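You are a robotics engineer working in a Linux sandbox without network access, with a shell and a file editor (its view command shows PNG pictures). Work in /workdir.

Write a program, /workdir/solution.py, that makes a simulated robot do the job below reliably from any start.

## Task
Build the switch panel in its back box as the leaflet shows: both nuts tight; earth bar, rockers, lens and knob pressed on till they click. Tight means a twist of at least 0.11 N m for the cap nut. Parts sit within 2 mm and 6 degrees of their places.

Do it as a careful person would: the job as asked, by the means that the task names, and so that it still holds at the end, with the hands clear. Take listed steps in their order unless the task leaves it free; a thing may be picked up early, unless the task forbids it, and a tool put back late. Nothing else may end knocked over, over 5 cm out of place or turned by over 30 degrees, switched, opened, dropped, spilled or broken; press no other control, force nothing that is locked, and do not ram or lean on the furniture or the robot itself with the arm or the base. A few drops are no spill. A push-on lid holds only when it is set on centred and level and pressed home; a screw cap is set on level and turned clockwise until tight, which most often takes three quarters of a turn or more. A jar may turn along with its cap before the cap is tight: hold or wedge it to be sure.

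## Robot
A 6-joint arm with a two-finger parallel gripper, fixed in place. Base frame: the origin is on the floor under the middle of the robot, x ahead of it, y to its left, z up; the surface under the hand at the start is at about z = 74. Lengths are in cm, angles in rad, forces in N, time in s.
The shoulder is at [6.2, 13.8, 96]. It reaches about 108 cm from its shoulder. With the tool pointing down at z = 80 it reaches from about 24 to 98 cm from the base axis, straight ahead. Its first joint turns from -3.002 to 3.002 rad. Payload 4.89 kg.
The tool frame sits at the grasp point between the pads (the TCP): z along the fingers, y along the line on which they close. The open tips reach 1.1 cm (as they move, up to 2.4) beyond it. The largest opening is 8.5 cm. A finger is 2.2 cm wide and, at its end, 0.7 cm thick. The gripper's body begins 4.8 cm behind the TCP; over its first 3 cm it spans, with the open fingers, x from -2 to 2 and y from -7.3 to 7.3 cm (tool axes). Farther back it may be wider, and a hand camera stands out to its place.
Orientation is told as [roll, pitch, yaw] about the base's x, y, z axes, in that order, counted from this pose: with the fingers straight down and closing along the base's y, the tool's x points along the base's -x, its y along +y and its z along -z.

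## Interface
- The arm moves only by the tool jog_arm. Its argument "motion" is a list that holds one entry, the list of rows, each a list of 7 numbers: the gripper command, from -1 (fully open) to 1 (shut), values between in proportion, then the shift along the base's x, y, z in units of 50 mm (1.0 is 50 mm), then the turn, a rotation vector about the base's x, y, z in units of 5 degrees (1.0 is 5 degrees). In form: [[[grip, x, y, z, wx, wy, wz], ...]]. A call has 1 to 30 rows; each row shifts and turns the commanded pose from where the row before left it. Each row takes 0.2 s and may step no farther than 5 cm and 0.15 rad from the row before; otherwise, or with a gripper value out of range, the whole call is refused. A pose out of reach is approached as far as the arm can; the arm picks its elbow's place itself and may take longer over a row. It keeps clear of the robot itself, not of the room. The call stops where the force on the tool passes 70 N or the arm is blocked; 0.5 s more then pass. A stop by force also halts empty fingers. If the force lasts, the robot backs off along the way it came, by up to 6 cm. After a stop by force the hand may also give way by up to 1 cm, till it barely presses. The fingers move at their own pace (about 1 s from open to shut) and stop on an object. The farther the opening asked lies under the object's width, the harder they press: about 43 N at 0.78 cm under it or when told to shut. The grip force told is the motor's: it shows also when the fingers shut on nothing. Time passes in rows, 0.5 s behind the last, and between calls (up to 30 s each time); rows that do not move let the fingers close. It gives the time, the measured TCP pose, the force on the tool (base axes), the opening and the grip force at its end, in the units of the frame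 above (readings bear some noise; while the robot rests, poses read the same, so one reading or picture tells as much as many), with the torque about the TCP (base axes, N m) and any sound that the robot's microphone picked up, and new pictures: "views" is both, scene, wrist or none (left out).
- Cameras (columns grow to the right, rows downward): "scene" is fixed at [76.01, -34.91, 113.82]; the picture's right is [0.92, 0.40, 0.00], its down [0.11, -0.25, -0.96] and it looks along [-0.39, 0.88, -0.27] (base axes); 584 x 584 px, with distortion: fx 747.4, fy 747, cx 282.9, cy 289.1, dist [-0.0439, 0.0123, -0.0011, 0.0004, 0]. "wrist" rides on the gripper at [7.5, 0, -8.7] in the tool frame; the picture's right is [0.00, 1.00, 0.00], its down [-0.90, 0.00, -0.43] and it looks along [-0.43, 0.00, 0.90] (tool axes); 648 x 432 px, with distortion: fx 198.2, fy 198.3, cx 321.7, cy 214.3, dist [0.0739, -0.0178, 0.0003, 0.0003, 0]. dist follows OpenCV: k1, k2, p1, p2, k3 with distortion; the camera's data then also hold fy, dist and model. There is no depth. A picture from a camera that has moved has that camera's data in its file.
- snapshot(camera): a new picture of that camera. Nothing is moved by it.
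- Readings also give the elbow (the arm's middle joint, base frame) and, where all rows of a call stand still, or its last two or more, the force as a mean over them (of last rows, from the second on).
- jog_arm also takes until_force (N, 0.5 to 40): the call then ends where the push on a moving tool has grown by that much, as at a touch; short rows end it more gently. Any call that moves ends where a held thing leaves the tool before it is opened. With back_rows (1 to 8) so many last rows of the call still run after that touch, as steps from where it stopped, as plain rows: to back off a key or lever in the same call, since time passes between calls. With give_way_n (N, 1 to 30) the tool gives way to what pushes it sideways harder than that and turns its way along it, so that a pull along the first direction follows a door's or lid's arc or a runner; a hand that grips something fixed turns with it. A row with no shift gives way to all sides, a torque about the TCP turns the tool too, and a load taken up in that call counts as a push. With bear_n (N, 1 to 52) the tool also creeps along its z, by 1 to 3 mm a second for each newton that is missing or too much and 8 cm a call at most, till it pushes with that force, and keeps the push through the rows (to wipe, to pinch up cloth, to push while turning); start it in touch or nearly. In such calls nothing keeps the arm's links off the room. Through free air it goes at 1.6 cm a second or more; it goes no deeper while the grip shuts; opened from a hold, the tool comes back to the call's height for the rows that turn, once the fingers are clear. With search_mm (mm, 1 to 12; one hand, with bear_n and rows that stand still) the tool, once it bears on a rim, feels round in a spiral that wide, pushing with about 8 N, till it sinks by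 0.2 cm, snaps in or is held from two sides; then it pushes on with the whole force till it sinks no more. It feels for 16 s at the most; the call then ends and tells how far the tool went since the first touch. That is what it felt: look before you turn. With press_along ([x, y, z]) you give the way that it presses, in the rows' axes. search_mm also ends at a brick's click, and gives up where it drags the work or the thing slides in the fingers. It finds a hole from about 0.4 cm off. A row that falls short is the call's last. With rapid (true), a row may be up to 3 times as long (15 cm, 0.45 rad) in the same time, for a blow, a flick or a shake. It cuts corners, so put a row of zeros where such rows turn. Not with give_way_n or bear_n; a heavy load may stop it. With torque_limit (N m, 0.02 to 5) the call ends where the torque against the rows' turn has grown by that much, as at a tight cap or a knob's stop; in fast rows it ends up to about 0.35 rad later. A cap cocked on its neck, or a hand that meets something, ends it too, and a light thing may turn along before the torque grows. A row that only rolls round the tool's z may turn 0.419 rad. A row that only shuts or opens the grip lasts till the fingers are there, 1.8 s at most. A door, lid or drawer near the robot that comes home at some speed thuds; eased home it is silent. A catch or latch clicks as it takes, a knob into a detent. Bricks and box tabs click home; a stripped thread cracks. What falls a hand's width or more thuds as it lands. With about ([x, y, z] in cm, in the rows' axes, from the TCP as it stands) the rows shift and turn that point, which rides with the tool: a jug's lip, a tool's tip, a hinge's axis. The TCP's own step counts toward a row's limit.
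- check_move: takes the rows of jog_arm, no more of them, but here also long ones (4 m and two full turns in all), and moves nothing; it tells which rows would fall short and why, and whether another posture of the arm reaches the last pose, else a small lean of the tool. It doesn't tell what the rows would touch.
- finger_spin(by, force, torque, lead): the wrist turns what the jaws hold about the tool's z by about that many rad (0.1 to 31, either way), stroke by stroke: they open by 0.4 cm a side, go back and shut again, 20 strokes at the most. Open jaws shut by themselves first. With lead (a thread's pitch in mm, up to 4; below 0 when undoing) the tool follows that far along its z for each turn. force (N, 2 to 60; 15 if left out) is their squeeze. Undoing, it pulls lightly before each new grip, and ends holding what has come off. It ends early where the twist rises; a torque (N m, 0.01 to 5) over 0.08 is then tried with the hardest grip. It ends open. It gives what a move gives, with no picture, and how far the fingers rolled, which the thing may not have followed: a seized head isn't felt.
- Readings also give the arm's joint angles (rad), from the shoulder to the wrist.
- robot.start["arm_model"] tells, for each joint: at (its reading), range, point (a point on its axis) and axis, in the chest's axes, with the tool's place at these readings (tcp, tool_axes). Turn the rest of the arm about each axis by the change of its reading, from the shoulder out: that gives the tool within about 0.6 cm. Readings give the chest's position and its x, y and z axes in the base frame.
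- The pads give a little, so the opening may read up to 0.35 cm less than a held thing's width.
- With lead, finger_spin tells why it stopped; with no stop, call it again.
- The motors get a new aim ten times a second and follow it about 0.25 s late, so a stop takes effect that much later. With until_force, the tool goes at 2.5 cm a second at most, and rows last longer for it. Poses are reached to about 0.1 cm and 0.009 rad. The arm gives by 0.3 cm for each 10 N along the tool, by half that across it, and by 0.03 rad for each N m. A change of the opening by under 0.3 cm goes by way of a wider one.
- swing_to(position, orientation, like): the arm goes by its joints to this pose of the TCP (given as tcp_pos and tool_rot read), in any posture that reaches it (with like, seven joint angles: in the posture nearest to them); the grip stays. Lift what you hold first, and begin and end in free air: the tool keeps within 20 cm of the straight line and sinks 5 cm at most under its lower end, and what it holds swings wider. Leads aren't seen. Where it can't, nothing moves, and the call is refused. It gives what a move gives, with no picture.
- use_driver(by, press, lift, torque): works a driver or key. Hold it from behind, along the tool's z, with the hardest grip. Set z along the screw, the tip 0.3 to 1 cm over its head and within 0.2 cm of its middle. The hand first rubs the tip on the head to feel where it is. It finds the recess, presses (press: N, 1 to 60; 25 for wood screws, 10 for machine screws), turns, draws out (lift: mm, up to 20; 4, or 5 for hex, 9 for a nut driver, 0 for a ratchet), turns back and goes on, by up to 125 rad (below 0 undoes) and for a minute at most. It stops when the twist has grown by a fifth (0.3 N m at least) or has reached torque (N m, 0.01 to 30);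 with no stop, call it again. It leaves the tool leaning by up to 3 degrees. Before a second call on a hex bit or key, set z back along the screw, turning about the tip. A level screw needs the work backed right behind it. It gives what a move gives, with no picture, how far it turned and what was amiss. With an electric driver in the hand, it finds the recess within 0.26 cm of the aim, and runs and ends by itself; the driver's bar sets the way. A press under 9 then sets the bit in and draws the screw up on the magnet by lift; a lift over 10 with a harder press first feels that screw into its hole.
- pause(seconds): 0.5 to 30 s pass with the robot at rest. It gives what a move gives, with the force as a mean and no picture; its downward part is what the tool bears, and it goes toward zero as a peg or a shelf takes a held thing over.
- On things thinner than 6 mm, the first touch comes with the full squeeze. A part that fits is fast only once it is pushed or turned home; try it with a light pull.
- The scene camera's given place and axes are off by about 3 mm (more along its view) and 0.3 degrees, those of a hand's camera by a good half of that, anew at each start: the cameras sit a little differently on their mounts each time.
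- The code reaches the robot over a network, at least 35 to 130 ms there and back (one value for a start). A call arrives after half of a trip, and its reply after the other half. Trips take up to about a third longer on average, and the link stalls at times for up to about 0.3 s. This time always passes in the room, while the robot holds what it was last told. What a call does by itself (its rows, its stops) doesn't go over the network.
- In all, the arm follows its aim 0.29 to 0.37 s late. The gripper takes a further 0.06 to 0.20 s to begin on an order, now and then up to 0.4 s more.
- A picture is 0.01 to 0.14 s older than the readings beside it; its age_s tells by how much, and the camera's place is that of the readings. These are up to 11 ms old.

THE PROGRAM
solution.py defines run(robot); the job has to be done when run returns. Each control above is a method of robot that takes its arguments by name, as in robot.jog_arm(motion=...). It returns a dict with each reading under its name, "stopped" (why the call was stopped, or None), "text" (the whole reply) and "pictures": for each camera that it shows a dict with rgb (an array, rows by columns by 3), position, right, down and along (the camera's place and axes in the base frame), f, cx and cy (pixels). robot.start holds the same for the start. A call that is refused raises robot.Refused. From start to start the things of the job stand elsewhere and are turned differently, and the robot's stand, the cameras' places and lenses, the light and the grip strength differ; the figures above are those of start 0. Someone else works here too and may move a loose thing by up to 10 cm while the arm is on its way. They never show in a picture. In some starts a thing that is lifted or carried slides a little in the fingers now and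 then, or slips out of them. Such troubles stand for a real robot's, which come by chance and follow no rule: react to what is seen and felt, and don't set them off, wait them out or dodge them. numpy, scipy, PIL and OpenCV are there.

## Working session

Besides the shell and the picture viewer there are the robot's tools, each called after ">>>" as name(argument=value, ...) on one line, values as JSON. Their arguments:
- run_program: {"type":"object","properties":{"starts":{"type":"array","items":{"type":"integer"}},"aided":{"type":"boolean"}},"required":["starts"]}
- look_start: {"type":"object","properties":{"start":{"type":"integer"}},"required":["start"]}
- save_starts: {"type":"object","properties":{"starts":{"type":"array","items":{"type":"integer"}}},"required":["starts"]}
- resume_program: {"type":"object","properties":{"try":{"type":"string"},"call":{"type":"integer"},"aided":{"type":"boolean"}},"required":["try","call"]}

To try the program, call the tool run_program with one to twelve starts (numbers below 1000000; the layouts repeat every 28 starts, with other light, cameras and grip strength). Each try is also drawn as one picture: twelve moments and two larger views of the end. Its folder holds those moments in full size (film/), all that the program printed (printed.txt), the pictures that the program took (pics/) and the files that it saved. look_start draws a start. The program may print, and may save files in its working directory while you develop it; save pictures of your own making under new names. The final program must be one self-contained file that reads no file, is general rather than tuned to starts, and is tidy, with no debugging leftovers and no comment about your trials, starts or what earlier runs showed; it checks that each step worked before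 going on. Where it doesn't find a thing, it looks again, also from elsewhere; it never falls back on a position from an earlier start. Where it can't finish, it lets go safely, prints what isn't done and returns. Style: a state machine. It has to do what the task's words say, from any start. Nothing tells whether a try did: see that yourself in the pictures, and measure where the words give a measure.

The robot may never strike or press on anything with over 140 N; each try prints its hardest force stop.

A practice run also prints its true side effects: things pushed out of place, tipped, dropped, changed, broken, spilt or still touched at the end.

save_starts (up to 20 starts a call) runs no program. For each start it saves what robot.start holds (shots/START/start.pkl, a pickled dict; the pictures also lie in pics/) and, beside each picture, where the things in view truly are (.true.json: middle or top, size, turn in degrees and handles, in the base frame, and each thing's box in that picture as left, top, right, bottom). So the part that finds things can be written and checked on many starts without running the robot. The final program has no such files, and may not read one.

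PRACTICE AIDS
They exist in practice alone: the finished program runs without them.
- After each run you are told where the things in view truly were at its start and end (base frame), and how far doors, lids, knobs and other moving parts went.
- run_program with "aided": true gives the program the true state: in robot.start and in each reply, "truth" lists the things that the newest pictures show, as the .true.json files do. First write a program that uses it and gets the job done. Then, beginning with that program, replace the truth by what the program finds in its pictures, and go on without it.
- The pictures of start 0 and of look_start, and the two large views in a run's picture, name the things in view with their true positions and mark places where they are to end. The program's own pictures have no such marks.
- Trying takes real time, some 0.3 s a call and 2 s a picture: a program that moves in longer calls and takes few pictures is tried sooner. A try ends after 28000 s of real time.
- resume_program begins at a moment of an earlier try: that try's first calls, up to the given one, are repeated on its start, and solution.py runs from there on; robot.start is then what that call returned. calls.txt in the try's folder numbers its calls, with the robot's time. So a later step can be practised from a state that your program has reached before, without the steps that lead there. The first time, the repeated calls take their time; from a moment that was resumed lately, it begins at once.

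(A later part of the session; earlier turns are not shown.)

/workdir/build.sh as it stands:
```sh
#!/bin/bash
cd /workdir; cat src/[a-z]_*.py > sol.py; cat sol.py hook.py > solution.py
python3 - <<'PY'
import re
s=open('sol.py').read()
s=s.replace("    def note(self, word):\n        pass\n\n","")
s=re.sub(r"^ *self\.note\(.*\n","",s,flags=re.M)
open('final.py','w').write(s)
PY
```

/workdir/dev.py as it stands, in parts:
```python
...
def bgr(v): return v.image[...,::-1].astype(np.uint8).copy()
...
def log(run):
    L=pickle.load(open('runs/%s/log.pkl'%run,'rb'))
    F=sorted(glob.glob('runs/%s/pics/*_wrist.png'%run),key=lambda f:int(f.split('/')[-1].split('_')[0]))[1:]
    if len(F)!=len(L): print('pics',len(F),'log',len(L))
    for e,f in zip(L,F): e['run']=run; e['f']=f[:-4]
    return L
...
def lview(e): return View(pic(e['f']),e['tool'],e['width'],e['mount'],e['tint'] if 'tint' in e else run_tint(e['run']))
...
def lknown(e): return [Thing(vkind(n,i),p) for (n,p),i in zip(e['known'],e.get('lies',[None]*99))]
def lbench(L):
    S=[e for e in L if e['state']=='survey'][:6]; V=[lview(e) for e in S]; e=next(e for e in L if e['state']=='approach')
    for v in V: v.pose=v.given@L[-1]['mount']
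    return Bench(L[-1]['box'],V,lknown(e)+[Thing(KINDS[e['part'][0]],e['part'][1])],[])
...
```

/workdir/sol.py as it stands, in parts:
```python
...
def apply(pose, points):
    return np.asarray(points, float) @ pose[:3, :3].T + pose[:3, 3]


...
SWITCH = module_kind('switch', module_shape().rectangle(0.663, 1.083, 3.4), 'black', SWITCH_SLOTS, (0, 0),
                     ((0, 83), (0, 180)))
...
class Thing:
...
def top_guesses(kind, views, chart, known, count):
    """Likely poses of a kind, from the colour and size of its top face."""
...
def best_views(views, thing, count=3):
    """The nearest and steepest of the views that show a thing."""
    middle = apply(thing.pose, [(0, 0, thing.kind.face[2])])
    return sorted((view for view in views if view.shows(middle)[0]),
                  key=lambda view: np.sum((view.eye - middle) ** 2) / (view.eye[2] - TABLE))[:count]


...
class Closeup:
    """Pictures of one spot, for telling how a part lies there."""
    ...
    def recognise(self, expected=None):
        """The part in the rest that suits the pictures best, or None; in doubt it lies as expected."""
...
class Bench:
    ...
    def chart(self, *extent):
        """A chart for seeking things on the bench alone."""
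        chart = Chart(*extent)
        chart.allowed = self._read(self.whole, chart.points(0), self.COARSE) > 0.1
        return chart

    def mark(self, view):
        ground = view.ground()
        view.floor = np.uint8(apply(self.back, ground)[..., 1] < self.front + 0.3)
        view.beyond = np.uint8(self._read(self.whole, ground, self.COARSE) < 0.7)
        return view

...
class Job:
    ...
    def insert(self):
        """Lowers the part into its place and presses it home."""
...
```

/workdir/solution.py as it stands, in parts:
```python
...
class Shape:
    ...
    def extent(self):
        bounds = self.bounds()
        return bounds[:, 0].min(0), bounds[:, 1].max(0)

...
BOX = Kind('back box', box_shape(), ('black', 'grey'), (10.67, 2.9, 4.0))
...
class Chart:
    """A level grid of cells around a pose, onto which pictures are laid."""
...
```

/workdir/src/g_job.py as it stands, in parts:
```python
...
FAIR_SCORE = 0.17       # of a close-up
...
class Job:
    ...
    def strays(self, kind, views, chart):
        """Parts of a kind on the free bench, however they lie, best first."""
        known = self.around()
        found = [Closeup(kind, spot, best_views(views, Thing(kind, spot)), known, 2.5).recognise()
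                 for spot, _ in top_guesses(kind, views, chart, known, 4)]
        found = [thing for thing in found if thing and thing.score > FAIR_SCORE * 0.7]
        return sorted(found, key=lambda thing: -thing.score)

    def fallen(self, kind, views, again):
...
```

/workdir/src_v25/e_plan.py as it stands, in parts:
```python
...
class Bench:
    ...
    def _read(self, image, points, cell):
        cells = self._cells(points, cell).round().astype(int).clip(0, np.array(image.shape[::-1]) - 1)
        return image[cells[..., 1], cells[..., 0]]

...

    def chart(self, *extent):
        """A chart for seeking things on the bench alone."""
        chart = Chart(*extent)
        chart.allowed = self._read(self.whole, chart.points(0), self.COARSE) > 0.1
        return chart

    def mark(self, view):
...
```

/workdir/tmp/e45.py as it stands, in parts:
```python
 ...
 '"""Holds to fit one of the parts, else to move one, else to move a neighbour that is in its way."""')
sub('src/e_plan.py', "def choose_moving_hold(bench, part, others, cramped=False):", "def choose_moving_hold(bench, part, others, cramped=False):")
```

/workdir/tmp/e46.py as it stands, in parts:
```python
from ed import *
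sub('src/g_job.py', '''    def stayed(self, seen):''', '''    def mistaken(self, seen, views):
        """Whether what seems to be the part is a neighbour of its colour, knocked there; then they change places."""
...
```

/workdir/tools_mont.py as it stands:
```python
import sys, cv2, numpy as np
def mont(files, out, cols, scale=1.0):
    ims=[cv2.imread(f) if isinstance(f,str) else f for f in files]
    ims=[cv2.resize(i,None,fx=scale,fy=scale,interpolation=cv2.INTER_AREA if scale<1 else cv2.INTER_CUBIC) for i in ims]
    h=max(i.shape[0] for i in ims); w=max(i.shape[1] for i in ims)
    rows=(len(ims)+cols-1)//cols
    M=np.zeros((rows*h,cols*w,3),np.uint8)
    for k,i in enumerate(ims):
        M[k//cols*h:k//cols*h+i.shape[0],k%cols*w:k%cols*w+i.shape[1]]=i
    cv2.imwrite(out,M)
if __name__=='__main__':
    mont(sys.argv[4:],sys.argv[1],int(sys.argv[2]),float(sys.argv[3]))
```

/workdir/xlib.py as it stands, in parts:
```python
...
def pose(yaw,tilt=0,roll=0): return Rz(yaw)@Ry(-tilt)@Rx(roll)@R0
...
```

```bash
cd /workdir && cat dev.py; cat tmp/show.py; sed -n 742,752p final.py
```

```text
import json,glob,pickle,cv2,numpy as np,time
import sol
from sol import *
from tools_mont import mont
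CAM_IN_TOOL=None
def pic(f):
    d=json.load(open(f+'.json')); d['rgb']=cv2.imread(f+'.png')[...,::-1].copy(); return d
def mount_nominal(s):
    st=pickle.load(open('shots/%d/start.pkl'%(s%28),'rb')); v=View(st['pictures']['wrist'])
    T=frame(st['tcp_pos'],Rotation.from_euler('xyz',st['tool_rot']).as_matrix()@HAND_DOWN); return inverse(T)@v.given
def view(f,s,width=8.5,mount=np.eye(4)):
    v=View(pic(f),None,width,mount); v.tool=v.given@inverse(mount_nominal(s)); return v
def survey_files(s): return [f[:-4] for f in sorted(glob.glob('runs/008_start%d/pics/*_wrist.png'%s))][1:]
SS=(2,3,5,8,14,15,19,20,22,23,25,26)
NAMES={'dimmer module':DIMMER,'earth bar':BAR,'lamp module':LAMP,'rocker':ROCKER,'switch module':SWITCH,'lamp lens':LENS,'cap nut':NUT,'outlet module':OUTLET,'dimmer knob':KNOB,'module grid':GRID,'cover plate':COVER}
def things(T): return [Thing(NAMES[t['name']],flat(*t['centre'][:2],t['foot_top_z'][0],np.radians(t['yaw']))) for t in T]
def truth(s):
    out=[]
    for c in ('scene','wrist'):
        T=json.load(open('shots/%d/pics/000_%s.true.json'%(s,c))); T=T if isinstance(T,list) else T['things']
        for t in things(T):
            if not any(apart(t.pose,o.pose)<.2 for o in out): out.append(t)
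    return out
PAL=dict(bench=(90,140,190),white=(255,255,255),cream=(255,240,120),grey=(130,130,130),black=(0,0,0),blue=(0,0,255),orange=(255,130,0),red=(255,0,0),green=(0,180,0),brass=(150,255,0),wood=(140,80,20))
def labels(v):
    o=sum(v.colour(n)[...,None]*np.array(c) for n,c in PAL.items())+(1-v.colour(*PAL))[...,None].clip(0)*np.array((255,0,255))
    return o[...,::-1].clip(0,255).astype(np.uint8)
def bgr(v): return v.image[...,::-1].astype(np.uint8).copy()
KINDS={k.name:k for k in LEAFLET+(BOX,)}
def log(run):
    L=pickle.load(open('runs/%s/log.pkl'%run,'rb'))
    F=sorted(glob.glob('runs/%s/pics/*_wrist.png'%run),key=lambda f:int(f.split('/')[-1].split('_')[0]))[1:]
    if len(F)!=len(L): print('pics',len(F),'log',len(L))
    for e,f in zip(L,F): e['run']=run; e['f']=f[:-4]
    return L
TINT={}
def run_tint(run):
    if run not in TINT:
        F=sorted(glob.glob('runs/%s/pics/*_wrist.png'%run),key=lambda f:int(f.split('/')[-1].split('_')[0]))
        v=View(pic(F[1][:-4])); v.colour('bench'); TINT[run]=v.tint
    return TINT[run]
def lview(e): return View(pic(e['f']),e['tool'],e['width'],e['mount'],e['tint'] if 'tint' in e else run_tint(e['run']))
def vkind(n,i): return KINDS[n] if i is None else lying(KINDS[n])[i]
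def lknown(e): return [Thing(vkind(n,i),p) for (n,p),i in zip(e['known'],e.get('lies',[None]*99))]
def lbench(L):
    S=[e for e in L if e['state']=='survey'][:6]; V=[lview(e) for e in S]; e=next(e for e in L if e['state']=='approach')
    for v in V: v.pose=v.given@L[-1]['mount']
    return Bench(L[-1]['box'],V,lknown(e)+[Thing(KINDS[e['part'][0]],e['part'][1])],[])
def crop(v,kind,pose,half=60,sc=3,text='',also=None,lab=False):
    im=cv2.resize(labels(v) if lab else (255*(bgr(v)/255.)**.75).astype(np.uint8),None,fx=sc,fy=sc,interpolation=cv2.INTER_CUBIC)
    for ps,col in ((also,(0,255,0)),(pose,(0,0,255))):
        if ps is None: continue
        W=apply(ps,kind.shape.edges(apply(inverse(ps),v.eye))[0]); P=v.project(W[v.shows(W)])
        for q in P: cv2.circle(im,tuple(((q+.5)*sc).astype(int).tolist()),1,col,-1)
    h=half*sc; c=(v.project(apply(pose,(0,0,kind.face[2]/2)))*sc).astype(int).clip(h,np.array(im.shape[1::-1])-h); im=im[c[1]-h:c[1]+h,c[0]-h:c[0]+h].copy()
    cv2.putText(im,text,(3,14),0,.5,(0,255,255),1); return im
def dd(a,b):
    d=inverse(a)@b; return '%s %s'%(d[:3,3].round(2),np.degrees(Rotation.from_matrix(d[:3,:3]).as_rotvec()).round(1))
np.set_printoptions(suppress=True,linewidth=200)
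def true_of(e,kind,near):
    T=[t for t in (e['truth'] or []) if NAMES.get(t['name']) is kind]
    return min(T,key=lambda t:np.linalg.norm(np.array(t['centre'])-near),default=None)
def tline(e,k,p):
    c=apply(p,(0,0,k.height/2)); t=true_of(e,k,c)
    if not t: return 'no truth'
    return 'true d%s yaw%+.0f tilt %s'%((p[:3,:3].T@(np.array(t['centre'])-c)).round(2),np.degrees(wrap(np.radians(t['yaw'])-heading(p),np.pi)),t['tilt'])
ON_BENCH=(0,1,5)
_B={}
def mview(e):
    if e['run'] not in _B: _B[e['run']]=lbench(log(e['run']))
    return _B[e['run']].mark(lview(e))
import sys; sys.path.insert(0,'.')
from dev import *
L=log(sys.argv[1]); o=[]; a,b=int(sys.argv[2]),int(sys.argv[3]); half=int(sys.argv[4]) if len(sys.argv)>4 else 110
for e in L:
    if a<=e['n']<=b and e['part'] and e['state']!='survey':
        v=lview(e); k=KINDS[e['part'][0]]; p=e['part'][1] if e['held'] is None else v.tool@e['held']
        if e['state'] in('release','check'): p=e['box']@flat(e['slot'],0,k.seat)
        B=inverse(e['box'])@e['tool']
        print(e['n'],e['state'],k.name,tline(e,k,p),'w%.2f'%e['width'],'tool',B[:3,3].round(1),'x',B[:3,0].round(2))
        o+=[crop(v,k,p,half,max(1,170//half),'%d'%e['n'])]
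mont(o[:18],'tmp/m.png',6 if half<150 else 4,1)
    """Likely poses of a kind, from the colour and size of its top face."""
    half, height = np.array(kind.face[:2]), kind.face[2]
    colour, seen = chart.colour(views, kind.colours, height, known)
    yaws = [0.0] if kind.round else np.linspace(0, np.pi, int(8 + 4 * half.max()), endpoint=False)
    scores = []
    for yaw in yaws:
        face, ring = (half - 0.08, kind.hole, yaw, kind.round), (half + 0.8, half + 0.2, yaw, kind.round)
        scores.append(chart.mean(colour, *face) / chart.mean(seen, *face).clip(0.7)
                      - chart.mean(colour, *ring) / chart.mean(seen, *ring).clip(0.3))
    return chart.peaks(scores, yaws, 0.2, count, 1.5 * half.min() + 0.5)
```

```bash
cd /workdir && cat > tmp/o238.py <<'E'
import sys; sys.path.insert(0,'.')
from dev import *
L=log('033_start238'); B=lbench(L)
for a,b in ((123,136),(147,160),(171,181)):
    E=[e for e in L if a<=e['n']<=b and e['state']=='search']
    V=[B.mark(lview(e)) for e in E]; known=lknown(E[0]); p=E[0]['part'][1]
    ch=B.chart(p,22,22,.15)
    print('from',apply(B.back,p[:3,3]).round(1), [ (t.kind.name[:3], apply(B.back,t.pose[:3,3])[:2].round(1).tolist()) for t in known if t.kind is SWITCH])
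    for spot,s in top_guesses(SWITCH,V,ch,known,4):
        t=Closeup(SWITCH,spot,best_views(V,Thing(SWITCH,spot)),known,2.5).recognise()
        print('  guess',apply(B.back,spot[:3,3]).round(1),round(s,2), t and (round(np.degrees(t.kind.lean)),round(t.score,2),apply(B.back,t.pose[:3,3]).round(1)))
    if a==123: mont([bgr(v) for v in V],'tmp/m.png',2,1)
E
python3 tmp/o238.py
```

```text
from [-24.9   1.4   0. ] [('swi', [-16.9, -9.4]), ('swi', [-25.1, -10.1])]
  guess [-24.4   1.5   0. ] 0.68 (0, np.float64(0.64), array([-24.3,   1.5,   0. ]))
  guess [ 2.4 -1.4  0. ] 0.47 (69, np.float64(0.67), array([ 2.5, -2.5,  0. ]))
  guess [-16.9 -19.8   0. ] 0.46 (0, np.float64(0.0), array([-17.8, -21.9,   0. ]))
  guess [-25.3 -19.9   0. ] 0.33 (0, np.float64(0.0), array([-25.3, -21.6,   0. ]))
from [ 2.5 -2.5  0. ] [('swi', [-16.9, -9.4]), ('swi', [-25.1, -10.1])]
  guess [ 4.2 16.6  0. ] 0.53 (83, np.float64(0.0), array([ 4.9, 18.1,  0. ]))
  guess [ 13.1 -19.4   0. ] 0.41 (180, np.float64(0.19), array([ 12.2, -21.8,   0. ]))
  guess [ -4.4 -20.4   0. ] 0.29 (0, np.float64(0.11), array([ -1.7, -21.1,   0. ]))
  guess [  9.7 -20.3   0. ] 0.28 (180, np.float64(0.23), array([  9. , -21.9,   0. ]))
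from [  9.  -21.9   0. ] [('swi', [-16.9, -9.4]), ('swi', [-25.1, -10.1])]
  guess [-8.5 -3.7  0. ] 0.78 (0, np.float64(0.51), array([-8.9, -1. ,  0. ]))
  guess [ 14.8 -22.    0. ] 0.32 (83, np.float64(0.13), array([ 14.2, -22.4,   0. ]))
  guess [ 17.2 -22.2   0. ] 0.22 (83, np.float64(0.14), array([ 14. , -22.4,   0. ]))
  guess [  9.4 -22.    0. ] 0.21 (83, np.float64(0.1), array([  6.2, -22.4,   0. ]))
```

View /workdir/tmp/m.png

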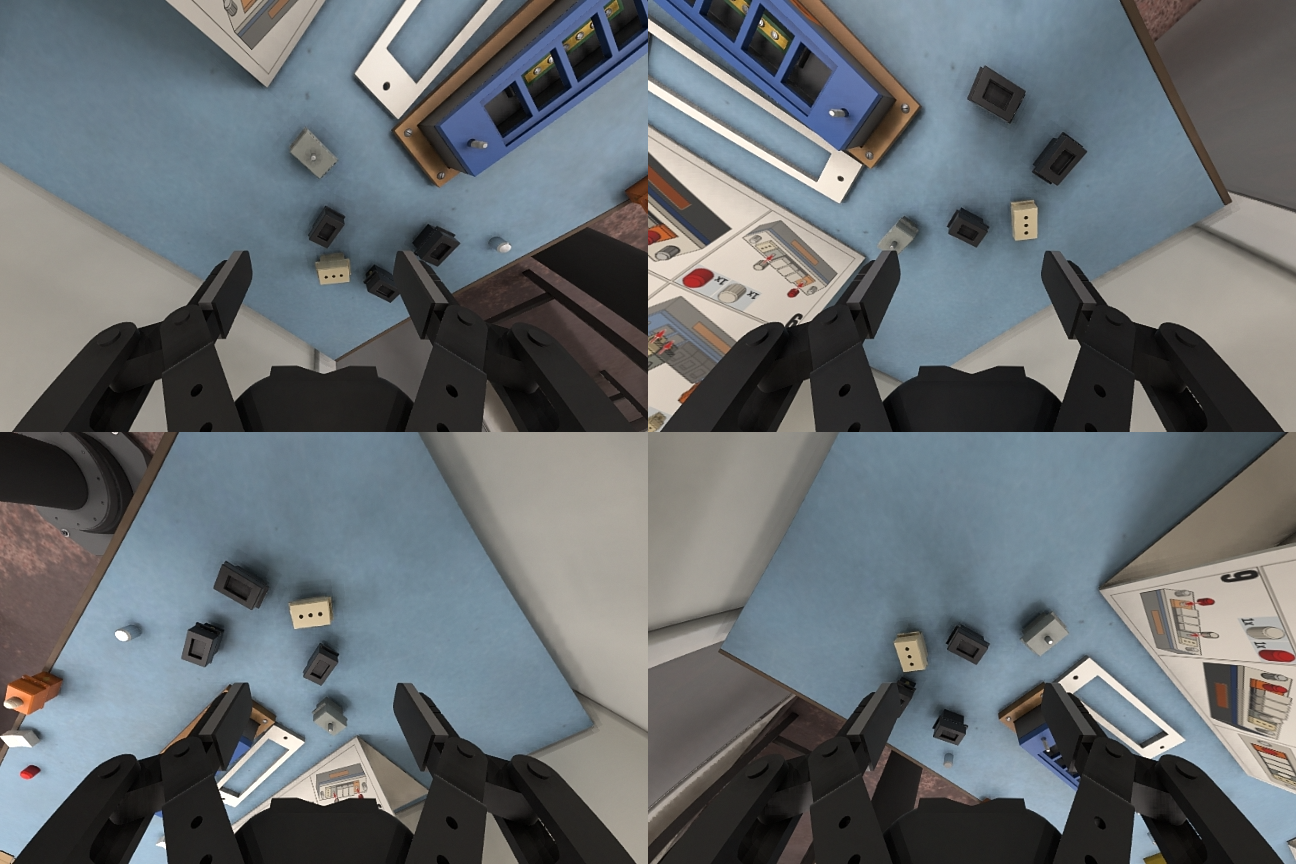

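```bash
cd /workdir && rm -rf src_v26 && cp -r src src_v26 && cat tmp/ed.py && cat > tmp/e_box.py <<'E'
from ed import *
import re
def rep(f,a,b):
    p='../src/'+f; s=open(p).read(); assert s.count(a)==1,(f,a,s.count(a)); open(p,'w').write(s.replace(a,b))
rep('e_plan.py','''    def chart(self, *extent):
        """A chart for seeking things on the bench alone."""
        chart = Chart(*extent)
        chart.allowed = self._read(self.whole, chart.points(0), self.COARSE) > 0.1
        return chart
''','''    def beside_box(self, points):
        return (abs(apply(self.back, points)) > BOX.shape.extent()[1])[..., :2].any(-1)

    def chart(self, *extent):
        """A chart for seeking things on the bench alone."""
        chart = Chart(*extent)
        points = chart.points(0)
        chart.allowed = (self._read(self.whole, points, self.COARSE) > 0.1) & self.beside_box(points)
        return chart
''')
rep('g_job.py','''        found = [thing for thing in found if thing and thing.score > FAIR_SCORE * 0.7]
''','''        found = [thing for thing in found
                 if thing and thing.score > FAIR_SCORE * 0.7 and self.bench.beside_box(thing.pose[:3, 3])]
''')
E
cd tmp && python3 e_box.py && cd .. && ./build.sh && cp safe_026.py solution.py && python3 tmp/o238.py; tail -c 200 src/f_arm.py | cat -A | tail -4; head -c 120 src/g_job.py | cat -A | head -4
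```

```text
def sub(path, old, new):
    path='/workdir/'+path; s=open(path).read(); assert s.count(old)==1, (path, s.count(old), old); open(path,'w').write(s.replace(old,new))
def span(path, first, last, new):
    """replace from `first` up to (not including) `last`"""
    path='/workdir/'+path; s=open(path).read(); assert s.count(first)==1,(first,s.count(first)); a=s.index(first); b=s.index(last,a+1) if last else len(s); open(path,'w').write(s[:a]+new+s[b:])
from [-24.9   1.4   0. ] [('swi', [-16.9, -9.4]), ('swi', [-25.1, -10.1])]
  guess [-24.4   1.5   0. ] 0.68 (0, np.float64(0.64), array([-24.3,   1.5,   0. ]))
  guess [-16.9 -19.8   0. ] 0.46 (0, np.float64(0.0), array([-17.8, -21.9,   0. ]))
  guess [-25.3 -19.9   0. ] 0.33 (0, np.float64(0.0), array([-25.3, -21.6,   0. ]))
  guess [-22.7 -19.7   0. ] 0.27 (0, np.float64(0.0), array([-22.7, -21.5,   0. ]))
from [ 2.5 -2.5  0. ] [('swi', [-16.9, -9.4]), ('swi', [-25.1, -10.1])]
  guess [ 4.2 16.6  0. ] 0.53 (83, np.float64(0.0), array([ 4.9, 18.1,  0. ]))
  guess [ 13.1 -19.4   0. ] 0.41 (180, np.float64(0.19), array([ 12.2, -21.8,   0. ]))
  guess [ -4.4 -20.4   0. ] 0.29 (0, np.float64(0.11), array([ -1.7, -21.1,   0. ]))
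  guess [  9.7 -20.3   0. ] 0.28 (180, np.float64(0.23), array([  9. , -21.9,   0. ]))
from [  9.  -21.9   0. ] [('swi', [-16.9, -9.4]), ('swi', [-25.1, -10.1])]
  guess [-8.5 -4.2  0. ] 0.75 (180, np.float64(0.5), array([-9.2, -0.9,  0. ]))
  guess [ 14.8 -22.    0. ] 0.32 (83, np.float64(0.13), array([ 14.2, -22.4,   0. ]))
  guess [ 17.2 -22.2   0. ] 0.22 (83, np.float64(0.14), array([ 14. , -22.4,   0. ]))
  guess [  9.4 -22.    0. ] 0.21 (83, np.float64(0.1), array([  6.2, -22.4,   0. ]))
$
    def look(self):$
        picture = self.robot.snapshot(camera='wrist')['pictures']['wrist']$
        return View(picture, self.pose, self.width, self.mount, self.tint)$
$
# ---------------------------------------------------------------- the job$
$
class State(Enum):$
```

```bash
cd /workdir && printf '\n' >> src/f_arm.py && ./build.sh && cp final.py solution.py && python3 -c "import solution" && awk 'length>120' solution.py | wc -l; grep -n "note(\|pickle\|open(\|truth\|start [0-9]\|trial" solution.py; python3 -m pyflakes solution.py 2>&1 | head; grep -n -B3 -A2 "\-\-\- the job" solution.py; md5sum solution.py; cp solution.py cand_b.py
```

```text
0
python3.13: No module named pyflakes
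1361-        return View(picture, self.pose, self.width, self.mount, self.tint)
1362-
1363-
1364:# ---------------------------------------------------------------- the job
1365-
1366-class State(Enum):
4d0c82ea977af44654b013c216b85919  solution.py
grep: warning: stray \ before -
grep: warning: stray \ before -
```

>>> run_program(starts=[248,249,250,251,252,253,254,255,256,257,258,259])

```text
start 248: the program ran to its end; ended at 1046 s after 388 calls; force stops 0; side effects: none; picture: runs/034_start248/film.png
truly, at the start (base frame, cm): module grid middle [34.1, 56.2, 74.4], turned -49.0 degrees; lamp module middle [34.9, 43.9, 76.1], turned -95.0 degrees; switch module middle [22.7, 69.7, 75.7], turned 136.0 degrees; switch module middle [21.6, 58.0, 75.7], turned 47.0 degrees; switch module middle [38.4, 76.9, 75.7], turned 159.0 degrees; dimmer module middle [27.3, 87.9, 76.2], turned -129.0 degrees; outlet module middle [11.1, 75.5, 75.7], turned 98.0 degrees; cover plate middle [51.1, 67.3, 74.4], turned -40.0 degrees; earth bar middle [58.1, 41.1, 74.7], turned 64.0 degrees; cap nut middle [47.7, 44.2, 74.8], turned -65.0 degrees; cap nut middle [42.6, 43.5, 74.8], turned -58.0 degrees; rocker middle [65.0, 45.2, 74.7], turned -40.0 degrees; rocker middle [63.0, 53.1, 74.7], turned 75.0 degrees; rocker middle [77.3, 45.4, 74.7], turned 83.0 degrees; lamp lens middle [75.2, 58.1, 74.6], turned -139.0 degrees; dimmer knob middle [52.5, 44.5, 74.7], turned -42.0 degrees
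truly, at the end (base frame, cm): module grid middle [42.7, 61.2, 78.4], turned -45.0 degrees; lamp module middle [38.1, 65.7, 78.8], turned -45.0 degrees; switch module middle [41.8, 62.0, 78.4], turned 135.0 degrees; switch module middle [43.7, 60.2, 78.4], turned 135.0 degrees; switch module middle [40.0, 63.9, 78.4], turned -45.0 degrees; dimmer module middle [45.4, 58.4, 78.9], turned -45.0 degrees; outlet module middle [47.3, 56.5, 78.4], turned -45.0 degrees; cover plate middle [42.7, 61.1, 79.2], turned 135.0 degrees; cap nut middle [49.5, 54.4, 80.4], turned -161.0 degrees; cap nut middle [36.0, 68.0, 80.4], turned 32.0 degrees; rocker middle [40.0, 63.9, 80.4], turned 135.0 degrees; rocker middle [41.8, 62.0, 80.4], turned 135.0 degrees; rocker middle [43.7, 60.2, 80.4], turned 135.0 degrees; lamp lens middle [38.1, 65.7, 80.8], turned -34.0 degrees; dimmer knob middle [45.4, 58.4, 80.9], turned -117.0 degrees; back box middle [42.7, 61.2, 77.4], turned -45.0 degrees
The panel is built.

start 249: the program ran to its end; ended at 1064 s after 377 calls; force stops 0; side effects: none; picture: runs/034_start249/film.png
truly, at the start (base frame, cm): module grid middle [38.9, 53.3, 74.4], turned 162.0 degrees; lamp module middle [31.6, 71.6, 76.1], turned 116.0 degrees; switch module middle [23.7, 73.6, 75.7], turned 77.0 degrees; switch module middle [28.2, 66.1, 75.7], turned -127.0 degrees; switch module middle [20.3, 78.4, 75.7], turned 131.0 degrees; dimmer module middle [19.6, 67.8, 76.2], turned 122.0 degrees; outlet module middle [39.0, 91.0, 75.7], turned -104.0 degrees; cover plate middle [56.1, 69.7, 74.4], turned -51.0 degrees; earth bar middle [70.5, 48.6, 74.7], turned -165.0 degrees; cap nut middle [79.6, 48.9, 74.8], turned -55.0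 degrees; cap nut middle [57.6, 37.6, 74.8], turned 118.0 degrees; rocker middle [79.3, 39.8, 74.7], turned -15.0 degrees; rocker middle [48.9, 41.5, 74.7], turned -130.0 degrees; rocker middle [60.6, 29.6, 74.7], turned -65.0 degrees; lamp lens middle [67.1, 34.0, 74.6], turned 159.0 degrees; dimmer knob middle [64.7, 51.4, 74.7], turned 55.0 degrees
truly, at the end (base frame, cm): module grid middle [49.8, 61.2, 78.4], turned 135.0 degrees; lamp module middle [45.2, 65.8, 78.8], turned 135.0 degrees; switch module middle [50.7, 60.3, 78.4], turned -46.0 degrees; switch module middle [47.1, 64.0, 78.4], turned -45.0 degrees; switch module middle [48.9, 62.2, 78.4], turned 135.0 degrees; dimmer module middle [52.6, 58.4, 78.9], turned -45.0 degrees; outlet module middle [54.5, 56.6, 78.4], turned 135.0 degrees; cover plate middle [49.9, 61.2, 79.2], turned 135.0 degrees; cap nut middle [43.1, 68.0, 80.4], turned 36.0 degrees; cap nut middle [56.6, 54.4, 80.4], turned 23.0 degrees; rocker middle [48.9, 62.2, 80.4], turned 135.0 degrees; rocker middle [50.7, 60.3, 80.4], turned 135.0 degrees; rocker middle [47.1, 64.0, 80.4], turned 135.0 degrees; lamp lens middle [45.2, 65.8, 80.8], turned -82.0 degrees; dimmer knob middle [52.6, 58.4, 80.9], turned -20.0 degrees; back box middle [49.8, 61.2, 77.4], turned -45.0 degrees
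The panel is built.

start 250: the program ran to its end; ended at 1210 s after 432 calls; force stops 0; side effects: none; picture: runs/034_start250/film.png
truly, at the start (base frame, cm): module grid middle [59.7, -4.1, 74.4], turned 97.0 degrees; lamp module middle [80.2, 10.4, 76.1], turned -85.0 degrees; switch module middle [72.9, 23.8, 75.7], turned 93.0 degrees; switch module middle [80.1, 27.5, 75.7], turned 8.0 degrees; switch module middle [59.5, 17.8, 75.7], turned -62.0 degrees; dimmer module middle [75.5, 16.9, 76.2], turned 43.0 degrees; outlet module middle [85.7, 18.5, 75.7], turned 114.0 degrees; cover plate middle [84.2, -6.6, 74.4], turned -91.0 degrees; earth bar middle [61.2, -28.3, 74.7], turned 136.0 degrees; cap nut middle [68.1, -30.2, 74.8], turned -99.0 degrees; cap nut middle [62.2, -42.1, 74.8], turned 151.0 degrees; rocker middle [67.8, -35.2, 74.7], turned -168.0 degrees; rocker middle [72.1, -25.6, 74.7], turned -129.0 degrees; rocker middle [67.3, -40.5, 74.7], turned -19.0 degrees; lamp lens middle [67.6, -1.3, 74.6], turned 131.0 degrees; dimmer knob middle [82.9, -20.9, 74.7], turned 46.0 degrees
truly, at the end (base frame, cm): module grid middle [73.5, -7.0, 78.4], turned 90.0 degrees; lamp module middle [73.6, -0.5, 78.8], turned -90.0 degrees; switch module middle [73.6, -3.1, 78.4], turned -90.0 degrees; switch module middle [73.5, -5.7, 78.4], turned -90.0 degrees; switch module middle [73.5, -8.3, 78.4], turned -90.0 degrees; dimmer module middle [73.5, -10.9, 78.9], turned -90.0 degrees; outlet module middle [73.5, -13.5, 78.4], turned 90.0 degrees; cover plate middle [73.6, -7.0, 79.2], turned -90.0 degrees; cap nut middle [73.6, -16.6, 80.4], turned -134.0 degrees; cap nut middle [73.6, 2.6, 80.4], turned 71.0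 degrees; rocker middle [73.5, -8.3, 80.4], turned 90.0 degrees; rocker middle [73.6, -3.1, 80.4], turned 90.0 degrees; rocker middle [73.5, -5.7, 80.4], turned -90.0 degrees; lamp lens middle [73.6, -0.5, 80.8], turned 41.0 degrees; dimmer knob middle [73.5, -10.9, 80.9], turned -14.0 degrees; back box middle [73.6, -7.0, 77.4], turned -90.0 degrees
The panel is built.

start 251: the program ran to its end; ended at 1128 s after 410 calls; force stops 0; side effects: none; picture: runs/034_start251/film.png
truly, at the start (base frame, cm): module grid middle [44.3, 60.5, 74.4], turned -45.0 degrees; lamp module middle [33.1, 85.8, 76.1], turned -112.0 degrees; switch module middle [30.0, 76.7, 75.7], turned -159.0 degrees; switch module middle [17.8, 86.9, 75.7], turned -27.0 degrees; switch module middle [23.0, 80.5, 75.7], turned 136.0 degrees; dimmer module middle [27.4, 69.4, 76.2], turned -83.0 degrees; outlet module middle [42.9, 85.1, 75.7], turned 53.0 degrees; cover plate middle [58.6, 72.6, 74.4], turned -45.0 degrees; earth bar middle [67.8, 37.4, 74.7], turned 73.0 degrees; cap nut middle [35.4, 58.3, 74.8], turned 88.0 degrees; cap nut middle [70.9, 62.8, 74.8], turned -147.0 degrees; rocker middle [62.7, 56.5, 74.7], turned 128.0 degrees; rocker middle [60.0, 41.7, 74.7], turned -150.0 degrees; rocker middle [72.0, 49.2, 74.7], turned 90.0 degrees; lamp lens middle [59.5, 53.0, 74.6], turned -114.0 degrees; dimmer knob middle [75.9, 59.2, 74.7], turned -46.0 degrees
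truly, at the end (base frame, cm): module grid middle [49.9, 68.2, 78.4], turned -45.0 degrees; lamp module middle [45.3, 72.8, 78.8], turned -45.0 degrees; switch module middle [49.0, 69.1, 78.4], turned -45.0 degrees; switch module middle [50.8, 67.3, 78.4], turned 135.0 degrees; switch module middle [47.2, 70.9, 78.4], turned 135.0 degrees; dimmer module middle [52.7, 65.4, 78.9], turned 135.0 degrees; outlet module middle [54.5, 63.6, 78.4], turned -45.0 degrees; cover plate middle [49.9, 68.2, 79.2], turned -45.0 degrees; cap nut middle [56.7, 61.5, 80.4], turned -22.0 degrees; cap nut middle [43.1, 75.0, 80.4], turned -58.0 degrees; rocker middle [50.8, 67.3, 80.4], turned -45.0 degrees; rocker middle [49.0, 69.1, 80.4], turned -45.0 degrees; rocker middle [47.2, 70.9, 80.4], turned 135.0 degrees; lamp lens middle [45.3, 72.8, 80.8], turned -9.0 degrees; dimmer knob middle [52.7, 65.4, 80.9], turned -120.0 degrees; back box middle [49.9, 68.2, 77.4], turned -45.0 degrees
The panel is built.

start 252: the program ran to its end; ended at 1164 s after 420 calls; force stops 0; side effects: none; picture: runs/034_start252/film.png
truly, at the start (base frame, cm): module grid middle [31.2, 56.4, 74.4], turned -48.0 degrees; lamp module middle [21.1, 73.5, 76.1], turned 133.0 degrees; switch module middle [14.1, 67.8, 75.7], turned -123.0 degrees; switch module middle [16.5, 79.2, 75.7], turned -48.0 degrees; switch module middle [26.0, 51.3, 75.7], turned 67.0 degrees; dimmer module middle [30.4, 96.9, 76.2], turned -171.0 degrees; outlet module middle [25.4, 80.5, 75.7], turned -34.0 degrees; cover plate middle [45.8, 72.8, 74.4], turned -42.0 degrees; earth bar middle [66.7, 46.8, 74.7], turned -99.0 degrees; cap nut middle [59.4, 41.1, 74.8], turned 54.0 degrees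; cap nut middle [49.1, 51.7, 74.8], turned 91.0 degrees; rocker middle [41.7, 38.5, 74.7], turned 76.0 degrees; rocker middle [55.9, 46.6, 74.7], turned -49.0 degrees; rocker middle [43.8, 45.2, 74.7], turned -1.0 degrees; lamp lens middle [54.6, 56.1, 74.6], turned 163.0 degrees; dimmer knob middle [64.3, 53.3, 74.7], turned 70.0 degrees
truly, at the end (base frame, cm): module grid middle [39.3, 64.7, 78.4], turned -45.0 degrees; lamp module middle [34.7, 69.3, 78.8], turned 135.0 degrees; switch module middle [40.2, 63.8, 78.4], turned -45.0 degrees; switch module middle [38.3, 65.6, 78.4], turned -45.0 degrees; switch module middle [36.5, 67.4, 78.4], turned 135.0 degrees; dimmer module middle [42.1, 62.0, 78.9], turned -45.0 degrees; outlet module middle [43.9, 60.2, 78.4], turned -45.0 degrees; cover plate middle [39.3, 64.7, 79.2], turned -45.0 degrees; cap nut middle [32.5, 71.5, 80.4], turned 139.0 degrees; cap nut middle [46.1, 57.9, 80.4], turned 41.0 degrees; rocker middle [40.2, 63.8, 80.4], turned 135.0 degrees; rocker middle [38.3, 65.6, 80.4], turned 135.0 degrees; rocker middle [36.5, 67.4, 80.4], turned 135.0 degrees; lamp lens middle [34.7, 69.3, 80.8], turned -93.0 degrees; dimmer knob middle [42.1, 62.0, 80.9], turned 175.0 degrees; back box middle [39.3, 64.7, 77.4], turned -45.0 degrees
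The panel is built.

start 253: the program ran to its end; ended at 1478 s after 605 calls; force stops 0; side effects: sp box tipped; picture: runs/034_start253/film.png
truly, at the start (base frame, cm): module grid middle [28.1, 50.2, 74.4], turned -63.0 degrees; lamp module middle [8.0, 64.8, 76.1], turned 73.0 degrees; switch module middle [26.9, 86.6, 75.7], turned -93.0 degrees; switch module middle [10.0, 79.3, 75.7], turned 141.0 degrees; switch module middle [5.2, 72.3, 75.7], turned -96.0 degrees; dimmer module middle [18.9, 75.4, 76.2], turned -44.0 degrees; outlet module middle [19.4, 67.8, 75.7], turned -38.0 degrees; cover plate middle [37.7, 72.5, 74.4], turned -38.0 degrees; earth bar middle [53.7, 42.8, 74.7], turned -112.0 degrees; cap nut middle [41.7, 33.4, 74.8], turned 122.0 degrees; cap nut middle [57.1, 37.2, 74.8], turned 107.0 degrees; rocker middle [45.4, 36.8, 74.7], turned 60.0 degrees; rocker middle [52.2, 51.0, 74.7], turned 65.0 degrees; rocker middle [47.5, 48.3, 74.7], turned -77.0 degrees; lamp lens middle [60.4, 50.3, 74.6], turned 75.0 degrees; dimmer knob middle [48.3, 58.7, 74.7], turned -119.0 degrees
truly, at the end (base frame, cm): module grid middle [33.5, 59.0, 78.1], turned -43.0 degrees; lamp module middle [28.5, 63.2, 78.1], turned 137.0 degrees; switch module middle [34.5, 58.1, 78.1], turned -43.0 degrees; switch module middle [30.7, 61.7, 78.1], turned 137.0 degrees; switch module middle [32.6, 59.9, 78.1], turned -43.0 degrees; dimmer module middle [36.0, 56.0, 78.1], turned -43.0 degrees; outlet module middle [38.3, 54.6, 78.1], turned 137.0 degrees; cover plate middle [33.0, 58.4, 78.1], turned -43.0 degrees; cap nut middle [25.1, 64.1, 78.2], turned 140.0 degrees; cap nut middle [38.8, 50.7, 78.1], turned -38.0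 degrees; rocker middle [45.4, 36.8, 74.7], turned 60.0 degrees; rocker middle [52.2, 51.0, 74.7], turned 65.0 degrees; rocker middle [47.5, 48.3, 74.7], turned -77.0 degrees; lamp lens middle [60.4, 50.3, 74.6], turned 75.0 degrees; dimmer knob middle [48.3, 58.7, 74.7], turned -119.0 degrees; back box middle [34.2, 59.7, 78.1], turned -43.0 degrees
The outlet slipped out of the fingers.
The cap nut slipped out of the fingers.
There is no room to take the cap nut.
Not fitted: cap nut, rocker, rocker, rocker, knob, lens.

start 254: the program ran to its end; ended at 1163 s after 406 calls; force stops 0; side effects: none; picture: runs/034_start254/film.png
truly, at the start (base frame, cm): module grid middle [39.5, 47.2, 74.4], turned 143.0 degrees; lamp module middle [23.2, 64.9, 76.1], turned 121.0 degrees; switch module middle [24.2, 57.2, 75.7], turned 2.0 degrees; switch module middle [26.1, 49.9, 75.7], turned 51.0 degrees; switch module middle [37.2, 71.9, 75.7], turned 84.0 degrees; dimmer module middle [31.3, 60.2, 76.2], turned -40.0 degrees; outlet module middle [25.5, 75.7, 75.7], turned -71.0 degrees; cover plate middle [53.9, 65.2, 74.4], turned -46.0 degrees; earth bar middle [68.0, 35.6, 74.7], turned 20.0 degrees; cap nut middle [58.7, 40.7, 74.8], turned 121.0 degrees; cap nut middle [62.6, 45.3, 74.8], turned 26.0 degrees; rocker middle [69.8, 44.2, 74.7], turned -46.0 degrees; rocker middle [52.4, 39.0, 74.7], turned -147.0 degrees; rocker middle [52.1, 31.8, 74.7], turned -168.0 degrees; lamp lens middle [77.2, 40.5, 74.6], turned -49.0 degrees; dimmer knob middle [76.6, 46.1, 74.7], turned -84.0 degrees
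truly, at the end (base frame, cm): module grid middle [46.3, 57.6, 78.4], turned 135.0 degrees; lamp module middle [41.8, 62.2, 78.8], turned 135.0 degrees; switch module middle [45.4, 58.5, 78.4], turned 135.0 degrees; switch module middle [47.2, 56.7, 78.4], turned -45.0 degrees; switch module middle [43.6, 60.4, 78.4], turned 135.0 degrees; dimmer module middle [49.1, 54.9, 78.9], turned 135.0 degrees; outlet module middle [50.9, 53.0, 78.4], turned 135.0 degrees; cover plate middle [46.4, 57.6, 79.2], turned 135.0 degrees; cap nut middle [39.6, 64.4, 80.4], turned -152.0 degrees; cap nut middle [53.2, 50.9, 80.4], turned -63.0 degrees; rocker middle [43.6, 60.4, 80.4], turned 135.0 degrees; rocker middle [47.2, 56.7, 80.4], turned 135.0 degrees; rocker middle [45.4, 58.5, 80.4], turned -45.0 degrees; lamp lens middle [41.8, 62.2, 80.8], turned 67.0 degrees; dimmer knob middle [49.1, 54.9, 80.9], turned -173.0 degrees; back box middle [46.4, 57.6, 77.4], turned -45.0 degrees
The dimmer slipped out of the fingers.
The panel is built.

start 255: the program ran to its end; ended at 1294 s after 475 calls; force stops 0; side effects: none; picture: runs/034_start255/film.png
truly, at the start (base frame, cm): module grid middle [14.4, 62.0, 74.4], turned -57.0 degrees; lamp module middle [29.6, 81.7, 76.1], turned -27.0 degrees; switch module middle [20.1, 73.1, 75.7], turned 147.0 degrees; switch module middle [11.7, 91.5, 75.7], turned -125.0 degrees; switch module middle [20.2, 81.8, 75.7], turned 107.0 degrees; dimmer module middle [6.0, 78.1, 76.2], turned -20.0 degrees; outlet module middle [10.7, 82.9, 75.7], turned -165.0 degrees; cover plate middle [42.5, 68.7, 74.4], turned -41.0 degrees; earth bar middle [52.4, 53.5, 74.7], turned 17.0 degrees; cap nut middle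 [28.3, 61.2, 74.8], turned 32.0 degrees; cap nut middle [61.9, 43.7, 74.8], turned 6.0 degrees; rocker middle [45.7, 32.3, 74.7], turned 24.0 degrees; rocker middle [53.9, 45.5, 74.7], turned -147.0 degrees; rocker middle [33.1, 51.2, 74.7], turned 161.0 degrees; lamp lens middle [49.1, 40.7, 74.6], turned -165.0 degrees; dimmer knob middle [55.9, 31.4, 74.7], turned 174.0 degrees
truly, at the end (base frame, cm): module grid middle [35.7, 61.2, 78.4], turned -45.0 degrees; lamp module middle [31.1, 65.8, 78.8], turned -45.0 degrees; switch module middle [34.8, 62.1, 78.4], turned 135.0 degrees; switch module middle [36.6, 60.3, 78.4], turned -45.0 degrees; switch module middle [32.9, 63.9, 78.4], turned 135.0 degrees; dimmer module middle [38.4, 58.4, 78.9], turned -45.0 degrees; outlet module middle [40.2, 56.6, 78.4], turned -45.0 degrees; cover plate middle [35.7, 61.1, 79.2], turned -45.0 degrees; cap nut middle [42.5, 54.4, 80.4], turned -151.0 degrees; cap nut middle [28.9, 68.0, 80.4], turned 94.0 degrees; rocker middle [34.8, 62.1, 80.4], turned 135.0 degrees; rocker middle [32.9, 63.9, 80.4], turned -45.0 degrees; rocker middle [36.6, 60.3, 80.4], turned -45.0 degrees; lamp lens middle [31.1, 65.8, 80.8], turned -60.0 degrees; dimmer knob middle [38.4, 58.4, 80.9], turned -66.0 degrees; back box middle [35.7, 61.2, 77.4], turned -45.0 degrees
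The switch slipped out of the fingers.
The panel is built.

start 256: the program ran to its end; ended at 1183 s after 415 calls; force stops 0; side effects: none; picture: runs/034_start256/film.png
truly, at the start (base frame, cm): module grid middle [33.8, 48.3, 74.4], turned -49.0 degrees; lamp module middle [26.0, 86.5, 76.1], turned -83.0 degrees; switch module middle [35.0, 77.2, 75.7], turned -84.0 degrees; switch module middle [21.2, 57.3, 75.7], turned -144.0 degrees; switch module middle [14.1, 67.1, 75.7], turned 27.0 degrees; dimmer module middle [12.8, 78.8, 76.2], turned 2.0 degrees; outlet module middle [5.3, 75.3, 75.7], turned 63.0 degrees; cover plate middle [45.5, 65.7, 74.4], turned -47.0 degrees; earth bar middle [56.6, 51.5, 74.7], turned 145.0 degrees; cap nut middle [49.2, 47.5, 74.8], turned -57.0 degrees; cap nut middle [36.2, 35.7, 74.8], turned -170.0 degrees; rocker middle [21.7, 49.9, 74.7], turned 76.0 degrees; rocker middle [60.0, 38.4, 74.7], turned -162.0 degrees; rocker middle [70.1, 43.1, 74.7], turned 81.0 degrees; lamp lens middle [47.9, 52.4, 74.6], turned 124.0 degrees; dimmer knob middle [67.4, 60.5, 74.7], turned -129.0 degrees
truly, at the end (base frame, cm): module grid middle [35.7, 61.2, 78.4], turned -45.0 degrees; lamp module middle [31.1, 65.8, 78.8], turned -46.0 degrees; switch module middle [33.0, 63.9, 78.4], turned -45.0 degrees; switch module middle [36.6, 60.2, 78.4], turned -45.0 degrees; switch module middle [34.8, 62.1, 78.4], turned 135.0 degrees; dimmer module middle [38.4, 58.4, 78.9], turned 135.0 degrees; outlet module middle [40.3, 56.6, 78.4], turned 135.0 degrees; cover plate middle [35.7, 61.2, 79.2], turned -45.0 degrees; cap nut middle [29.0, 67.9, 80.4], turned -2.0 degrees; cap nut middle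 [42.5, 54.3, 80.4], turned 91.0 degrees; rocker middle [33.0, 63.9, 80.4], turned 135.0 degrees; rocker middle [34.8, 62.1, 80.4], turned -45.0 degrees; rocker middle [36.6, 60.2, 80.4], turned 135.0 degrees; lamp lens middle [31.1, 65.8, 80.8], turned -57.0 degrees; dimmer knob middle [38.4, 58.4, 80.9], turned -175.0 degrees; back box middle [35.7, 61.1, 77.4], turned -45.0 degrees
The panel is built.

start 257: the program ran to its end; ended at 1112 s after 393 calls; force stops 0; side effects: none; picture: runs/034_start257/film.png
truly, at the start (base frame, cm): module grid middle [42.6, 54.4, 74.4], turned -45.0 degrees; lamp module middle [23.2, 78.7, 76.1], turned 178.0 degrees; switch module middle [27.6, 72.5, 75.7], turned 37.0 degrees; switch module middle [39.8, 95.7, 75.7], turned -30.0 degrees; switch module middle [45.1, 77.9, 75.7], turned 74.0 degrees; dimmer module middle [41.3, 86.1, 76.2], turned -21.0 degrees; outlet module middle [30.7, 64.9, 75.7], turned 140.0 degrees; cover plate middle [57.7, 67.9, 74.4], turned -40.0 degrees; earth bar middle [67.8, 46.3, 74.7], turned 158.0 degrees; cap nut middle [40.8, 44.5, 74.8], turned 14.0 degrees; cap nut middle [59.8, 41.2, 74.8], turned 66.0 degrees; rocker middle [69.7, 30.6, 74.7], turned -19.0 degrees; rocker middle [66.4, 37.8, 74.7], turned 137.0 degrees; rocker middle [83.4, 47.3, 74.7], turned -142.0 degrees; lamp lens middle [62.9, 52.0, 74.6], turned -141.0 degrees; dimmer knob middle [50.4, 35.5, 74.7], turned 38.0 degrees
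truly, at the end (base frame, cm): module grid middle [49.9, 61.1, 78.4], turned -45.0 degrees; lamp module middle [45.3, 65.7, 78.8], turned -45.0 degrees; switch module middle [48.9, 62.1, 78.4], turned 135.0 degrees; switch module middle [50.8, 60.2, 78.4], turned 135.0 degrees; switch module middle [47.1, 63.9, 78.4], turned 135.0 degrees; dimmer module middle [52.6, 58.4, 78.9], turned -45.0 degrees; outlet module middle [54.5, 56.5, 78.4], turned -45.0 degrees; cover plate middle [49.9, 61.2, 79.2], turned -45.0 degrees; cap nut middle [56.7, 54.4, 80.4], turned -98.0 degrees; cap nut middle [43.1, 67.9, 80.4], turned 144.0 degrees; rocker middle [50.8, 60.2, 80.4], turned -45.0 degrees; rocker middle [47.1, 63.9, 80.4], turned -45.0 degrees; rocker middle [48.9, 62.1, 80.4], turned -45.0 degrees; lamp lens middle [45.3, 65.7, 80.8], turned 25.0 degrees; dimmer knob middle [52.6, 58.4, 80.9], turned -36.0 degrees; back box middle [49.9, 61.2, 77.4], turned -45.0 degrees
The panel is built.

start 258: the program ran to its end; ended at 1160 s after 414 calls; force stops 0; side effects: none; picture: runs/034_start258/film.png
truly, at the start (base frame, cm): module grid middle [41.7, 60.1, 74.4], turned -44.0 degrees; lamp module middle [28.3, 86.5, 76.1], turned 130.0 degrees; switch module middle [32.3, 74.1, 75.7], turned 69.0 degrees; switch module middle [33.2, 58.9, 75.7], turned -28.0 degrees; switch module middle [26.0, 79.5, 75.7], turned -128.0 degrees; dimmer module middle [19.7, 85.4, 76.2], turned 167.0 degrees; outlet module middle [30.9, 94.5, 75.7], turned -84.0 degrees; cover plate middle [54.7, 77.6, 74.4], turned -46.0 degrees; earth bar middle [83.9, 53.7, 74.7], turned 64.0 degrees; cap nut middle [63.0, 42.0, 74.8], turned 17.0 degrees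; cap nut middle [60.8, 55.8, 74.8], turned -111.0 degrees; rocker middle [71.4, 58.6, 74.7], turned -99.0 degrees; rocker middle [55.7, 50.5, 74.7], turned 127.0 degrees; rocker middle [52.9, 45.9, 74.7], turned -114.0 degrees; lamp lens middle [75.1, 50.4, 74.6], turned -73.0 degrees; dimmer knob middle [65.8, 37.5, 74.7], turned 55.0 degrees
truly, at the end (base frame, cm): module grid middle [49.9, 68.3, 78.4], turned -45.0 degrees; lamp module middle [45.3, 72.8, 78.8], turned 135.0 degrees; switch module middle [50.8, 67.4, 78.4], turned 135.0 degrees; switch module middle [49.0, 69.2, 78.4], turned 135.0 degrees; switch module middle [47.1, 71.0, 78.4], turned -45.0 degrees; dimmer module middle [52.7, 65.5, 78.9], turned -45.0 degrees; outlet module middle [54.5, 63.7, 78.4], turned 135.0 degrees; cover plate middle [49.9, 68.3, 79.2], turned -45.0 degrees; cap nut middle [43.1, 75.1, 80.4], turned 86.0 degrees; cap nut middle [56.7, 61.5, 80.4], turned -179.0 degrees; rocker middle [49.0, 69.2, 80.4], turned -45.0 degrees; rocker middle [50.8, 67.4, 80.4], turned -45.0 degrees; rocker middle [47.1, 71.0, 80.4], turned -45.0 degrees; lamp lens middle [45.3, 72.8, 80.8], turned 32.0 degrees; dimmer knob middle [52.7, 65.5, 80.9], turned 174.0 degrees; back box middle [49.9, 68.3, 77.4], turned -45.0 degrees
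The panel is built.

start 259: the program ran to its end; ended at 1173 s after 402 calls; force stops 0; side effects: none; picture: runs/034_start259/film.png
truly, at the start (base frame, cm): module grid middle [45.0, 56.9, 74.4], turned -42.0 degrees; lamp module middle [45.6, 83.1, 76.1], turned -75.0 degrees; switch module middle [34.2, 75.0, 75.7], turned 157.0 degrees; switch module middle [39.1, 89.8, 75.7], turned -52.0 degrees; switch module middle [25.0, 73.8, 75.7], turned -59.0 degrees; dimmer module middle [29.0, 79.1, 76.2], turned -16.0 degrees; outlet module middle [32.3, 67.5, 75.7], turned -53.0 degrees; cover plate middle [60.3, 71.5, 74.4], turned -46.0 degrees; earth bar middle [77.1, 41.6, 74.7], turned -150.0 degrees; cap nut middle [72.2, 43.6, 74.8], turned 177.0 degrees; cap nut middle [55.1, 42.7, 74.8], turned -61.0 degrees; rocker middle [71.9, 52.5, 74.7], turned 171.0 degrees; rocker middle [70.0, 36.6, 74.7], turned -121.0 degrees; rocker middle [65.6, 49.5, 74.7], turned 76.0 degrees; lamp lens middle [33.8, 56.3, 74.6], turned -81.0 degrees; dimmer knob middle [46.6, 46.3, 74.7], turned 127.0 degrees
truly, at the end (base frame, cm): module grid middle [53.4, 64.8, 78.4], turned -45.0 degrees; lamp module middle [48.8, 69.4, 78.8], turned -45.0 degrees; switch module middle [52.5, 65.7, 78.4], turned -45.0 degrees; switch module middle [54.3, 63.8, 78.4], turned 135.0 degrees; switch module middle [50.6, 67.5, 78.4], turned -45.0 degrees; dimmer module middle [56.2, 62.0, 78.9], turned -45.0 degrees; outlet module middle [58.0, 60.2, 78.4], turned 135.0 degrees; cover plate middle [53.4, 64.7, 79.2], turned 135.0 degrees; cap nut middle [60.2, 58.0, 80.4], turned 28.0 degrees; cap nut middle [46.6, 71.5, 80.4], turned 28.0 degrees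; rocker middle [50.6, 67.5, 80.4], turned -45.0 degrees; rocker middle [54.3, 63.8, 80.4], turned 135.0 degrees; rocker middle [52.5, 65.7, 80.4], turned 135.0 degrees; lamp lens middle [48.8, 69.4, 80.8], turned 9.0 degrees; dimmer knob middle [56.2, 62.0, 80.9], turned 52.0 degrees; back box middle [53.4, 64.8, 77.4], turned -45.0 degrees
The panel is built.
```

```bash
cd /workdir && cp solution.py safe_034.py && rm -rf src_v27 && cp -r src src_v27 && cat runs/034_start253/printed.txt && wc -l runs/034_start253/calls.txt && ls runs/034_start253/pics | wc -l && grep -n "finger_spin" runs/034_start253/calls.txt | cut -c1-250
```

```text
The outlet slipped out of the fingers.
The cap nut slipped out of the fingers.
There is no room to take the cap nut.
Not fitted: cap nut, rocker, rocker, rocker, knob, lens.
605 runs/034_start253/calls.txt
332
270:270 605.4 s finger_spin
272:272 668.2 s finger_spin
276:276 725.1 s finger_spin
```

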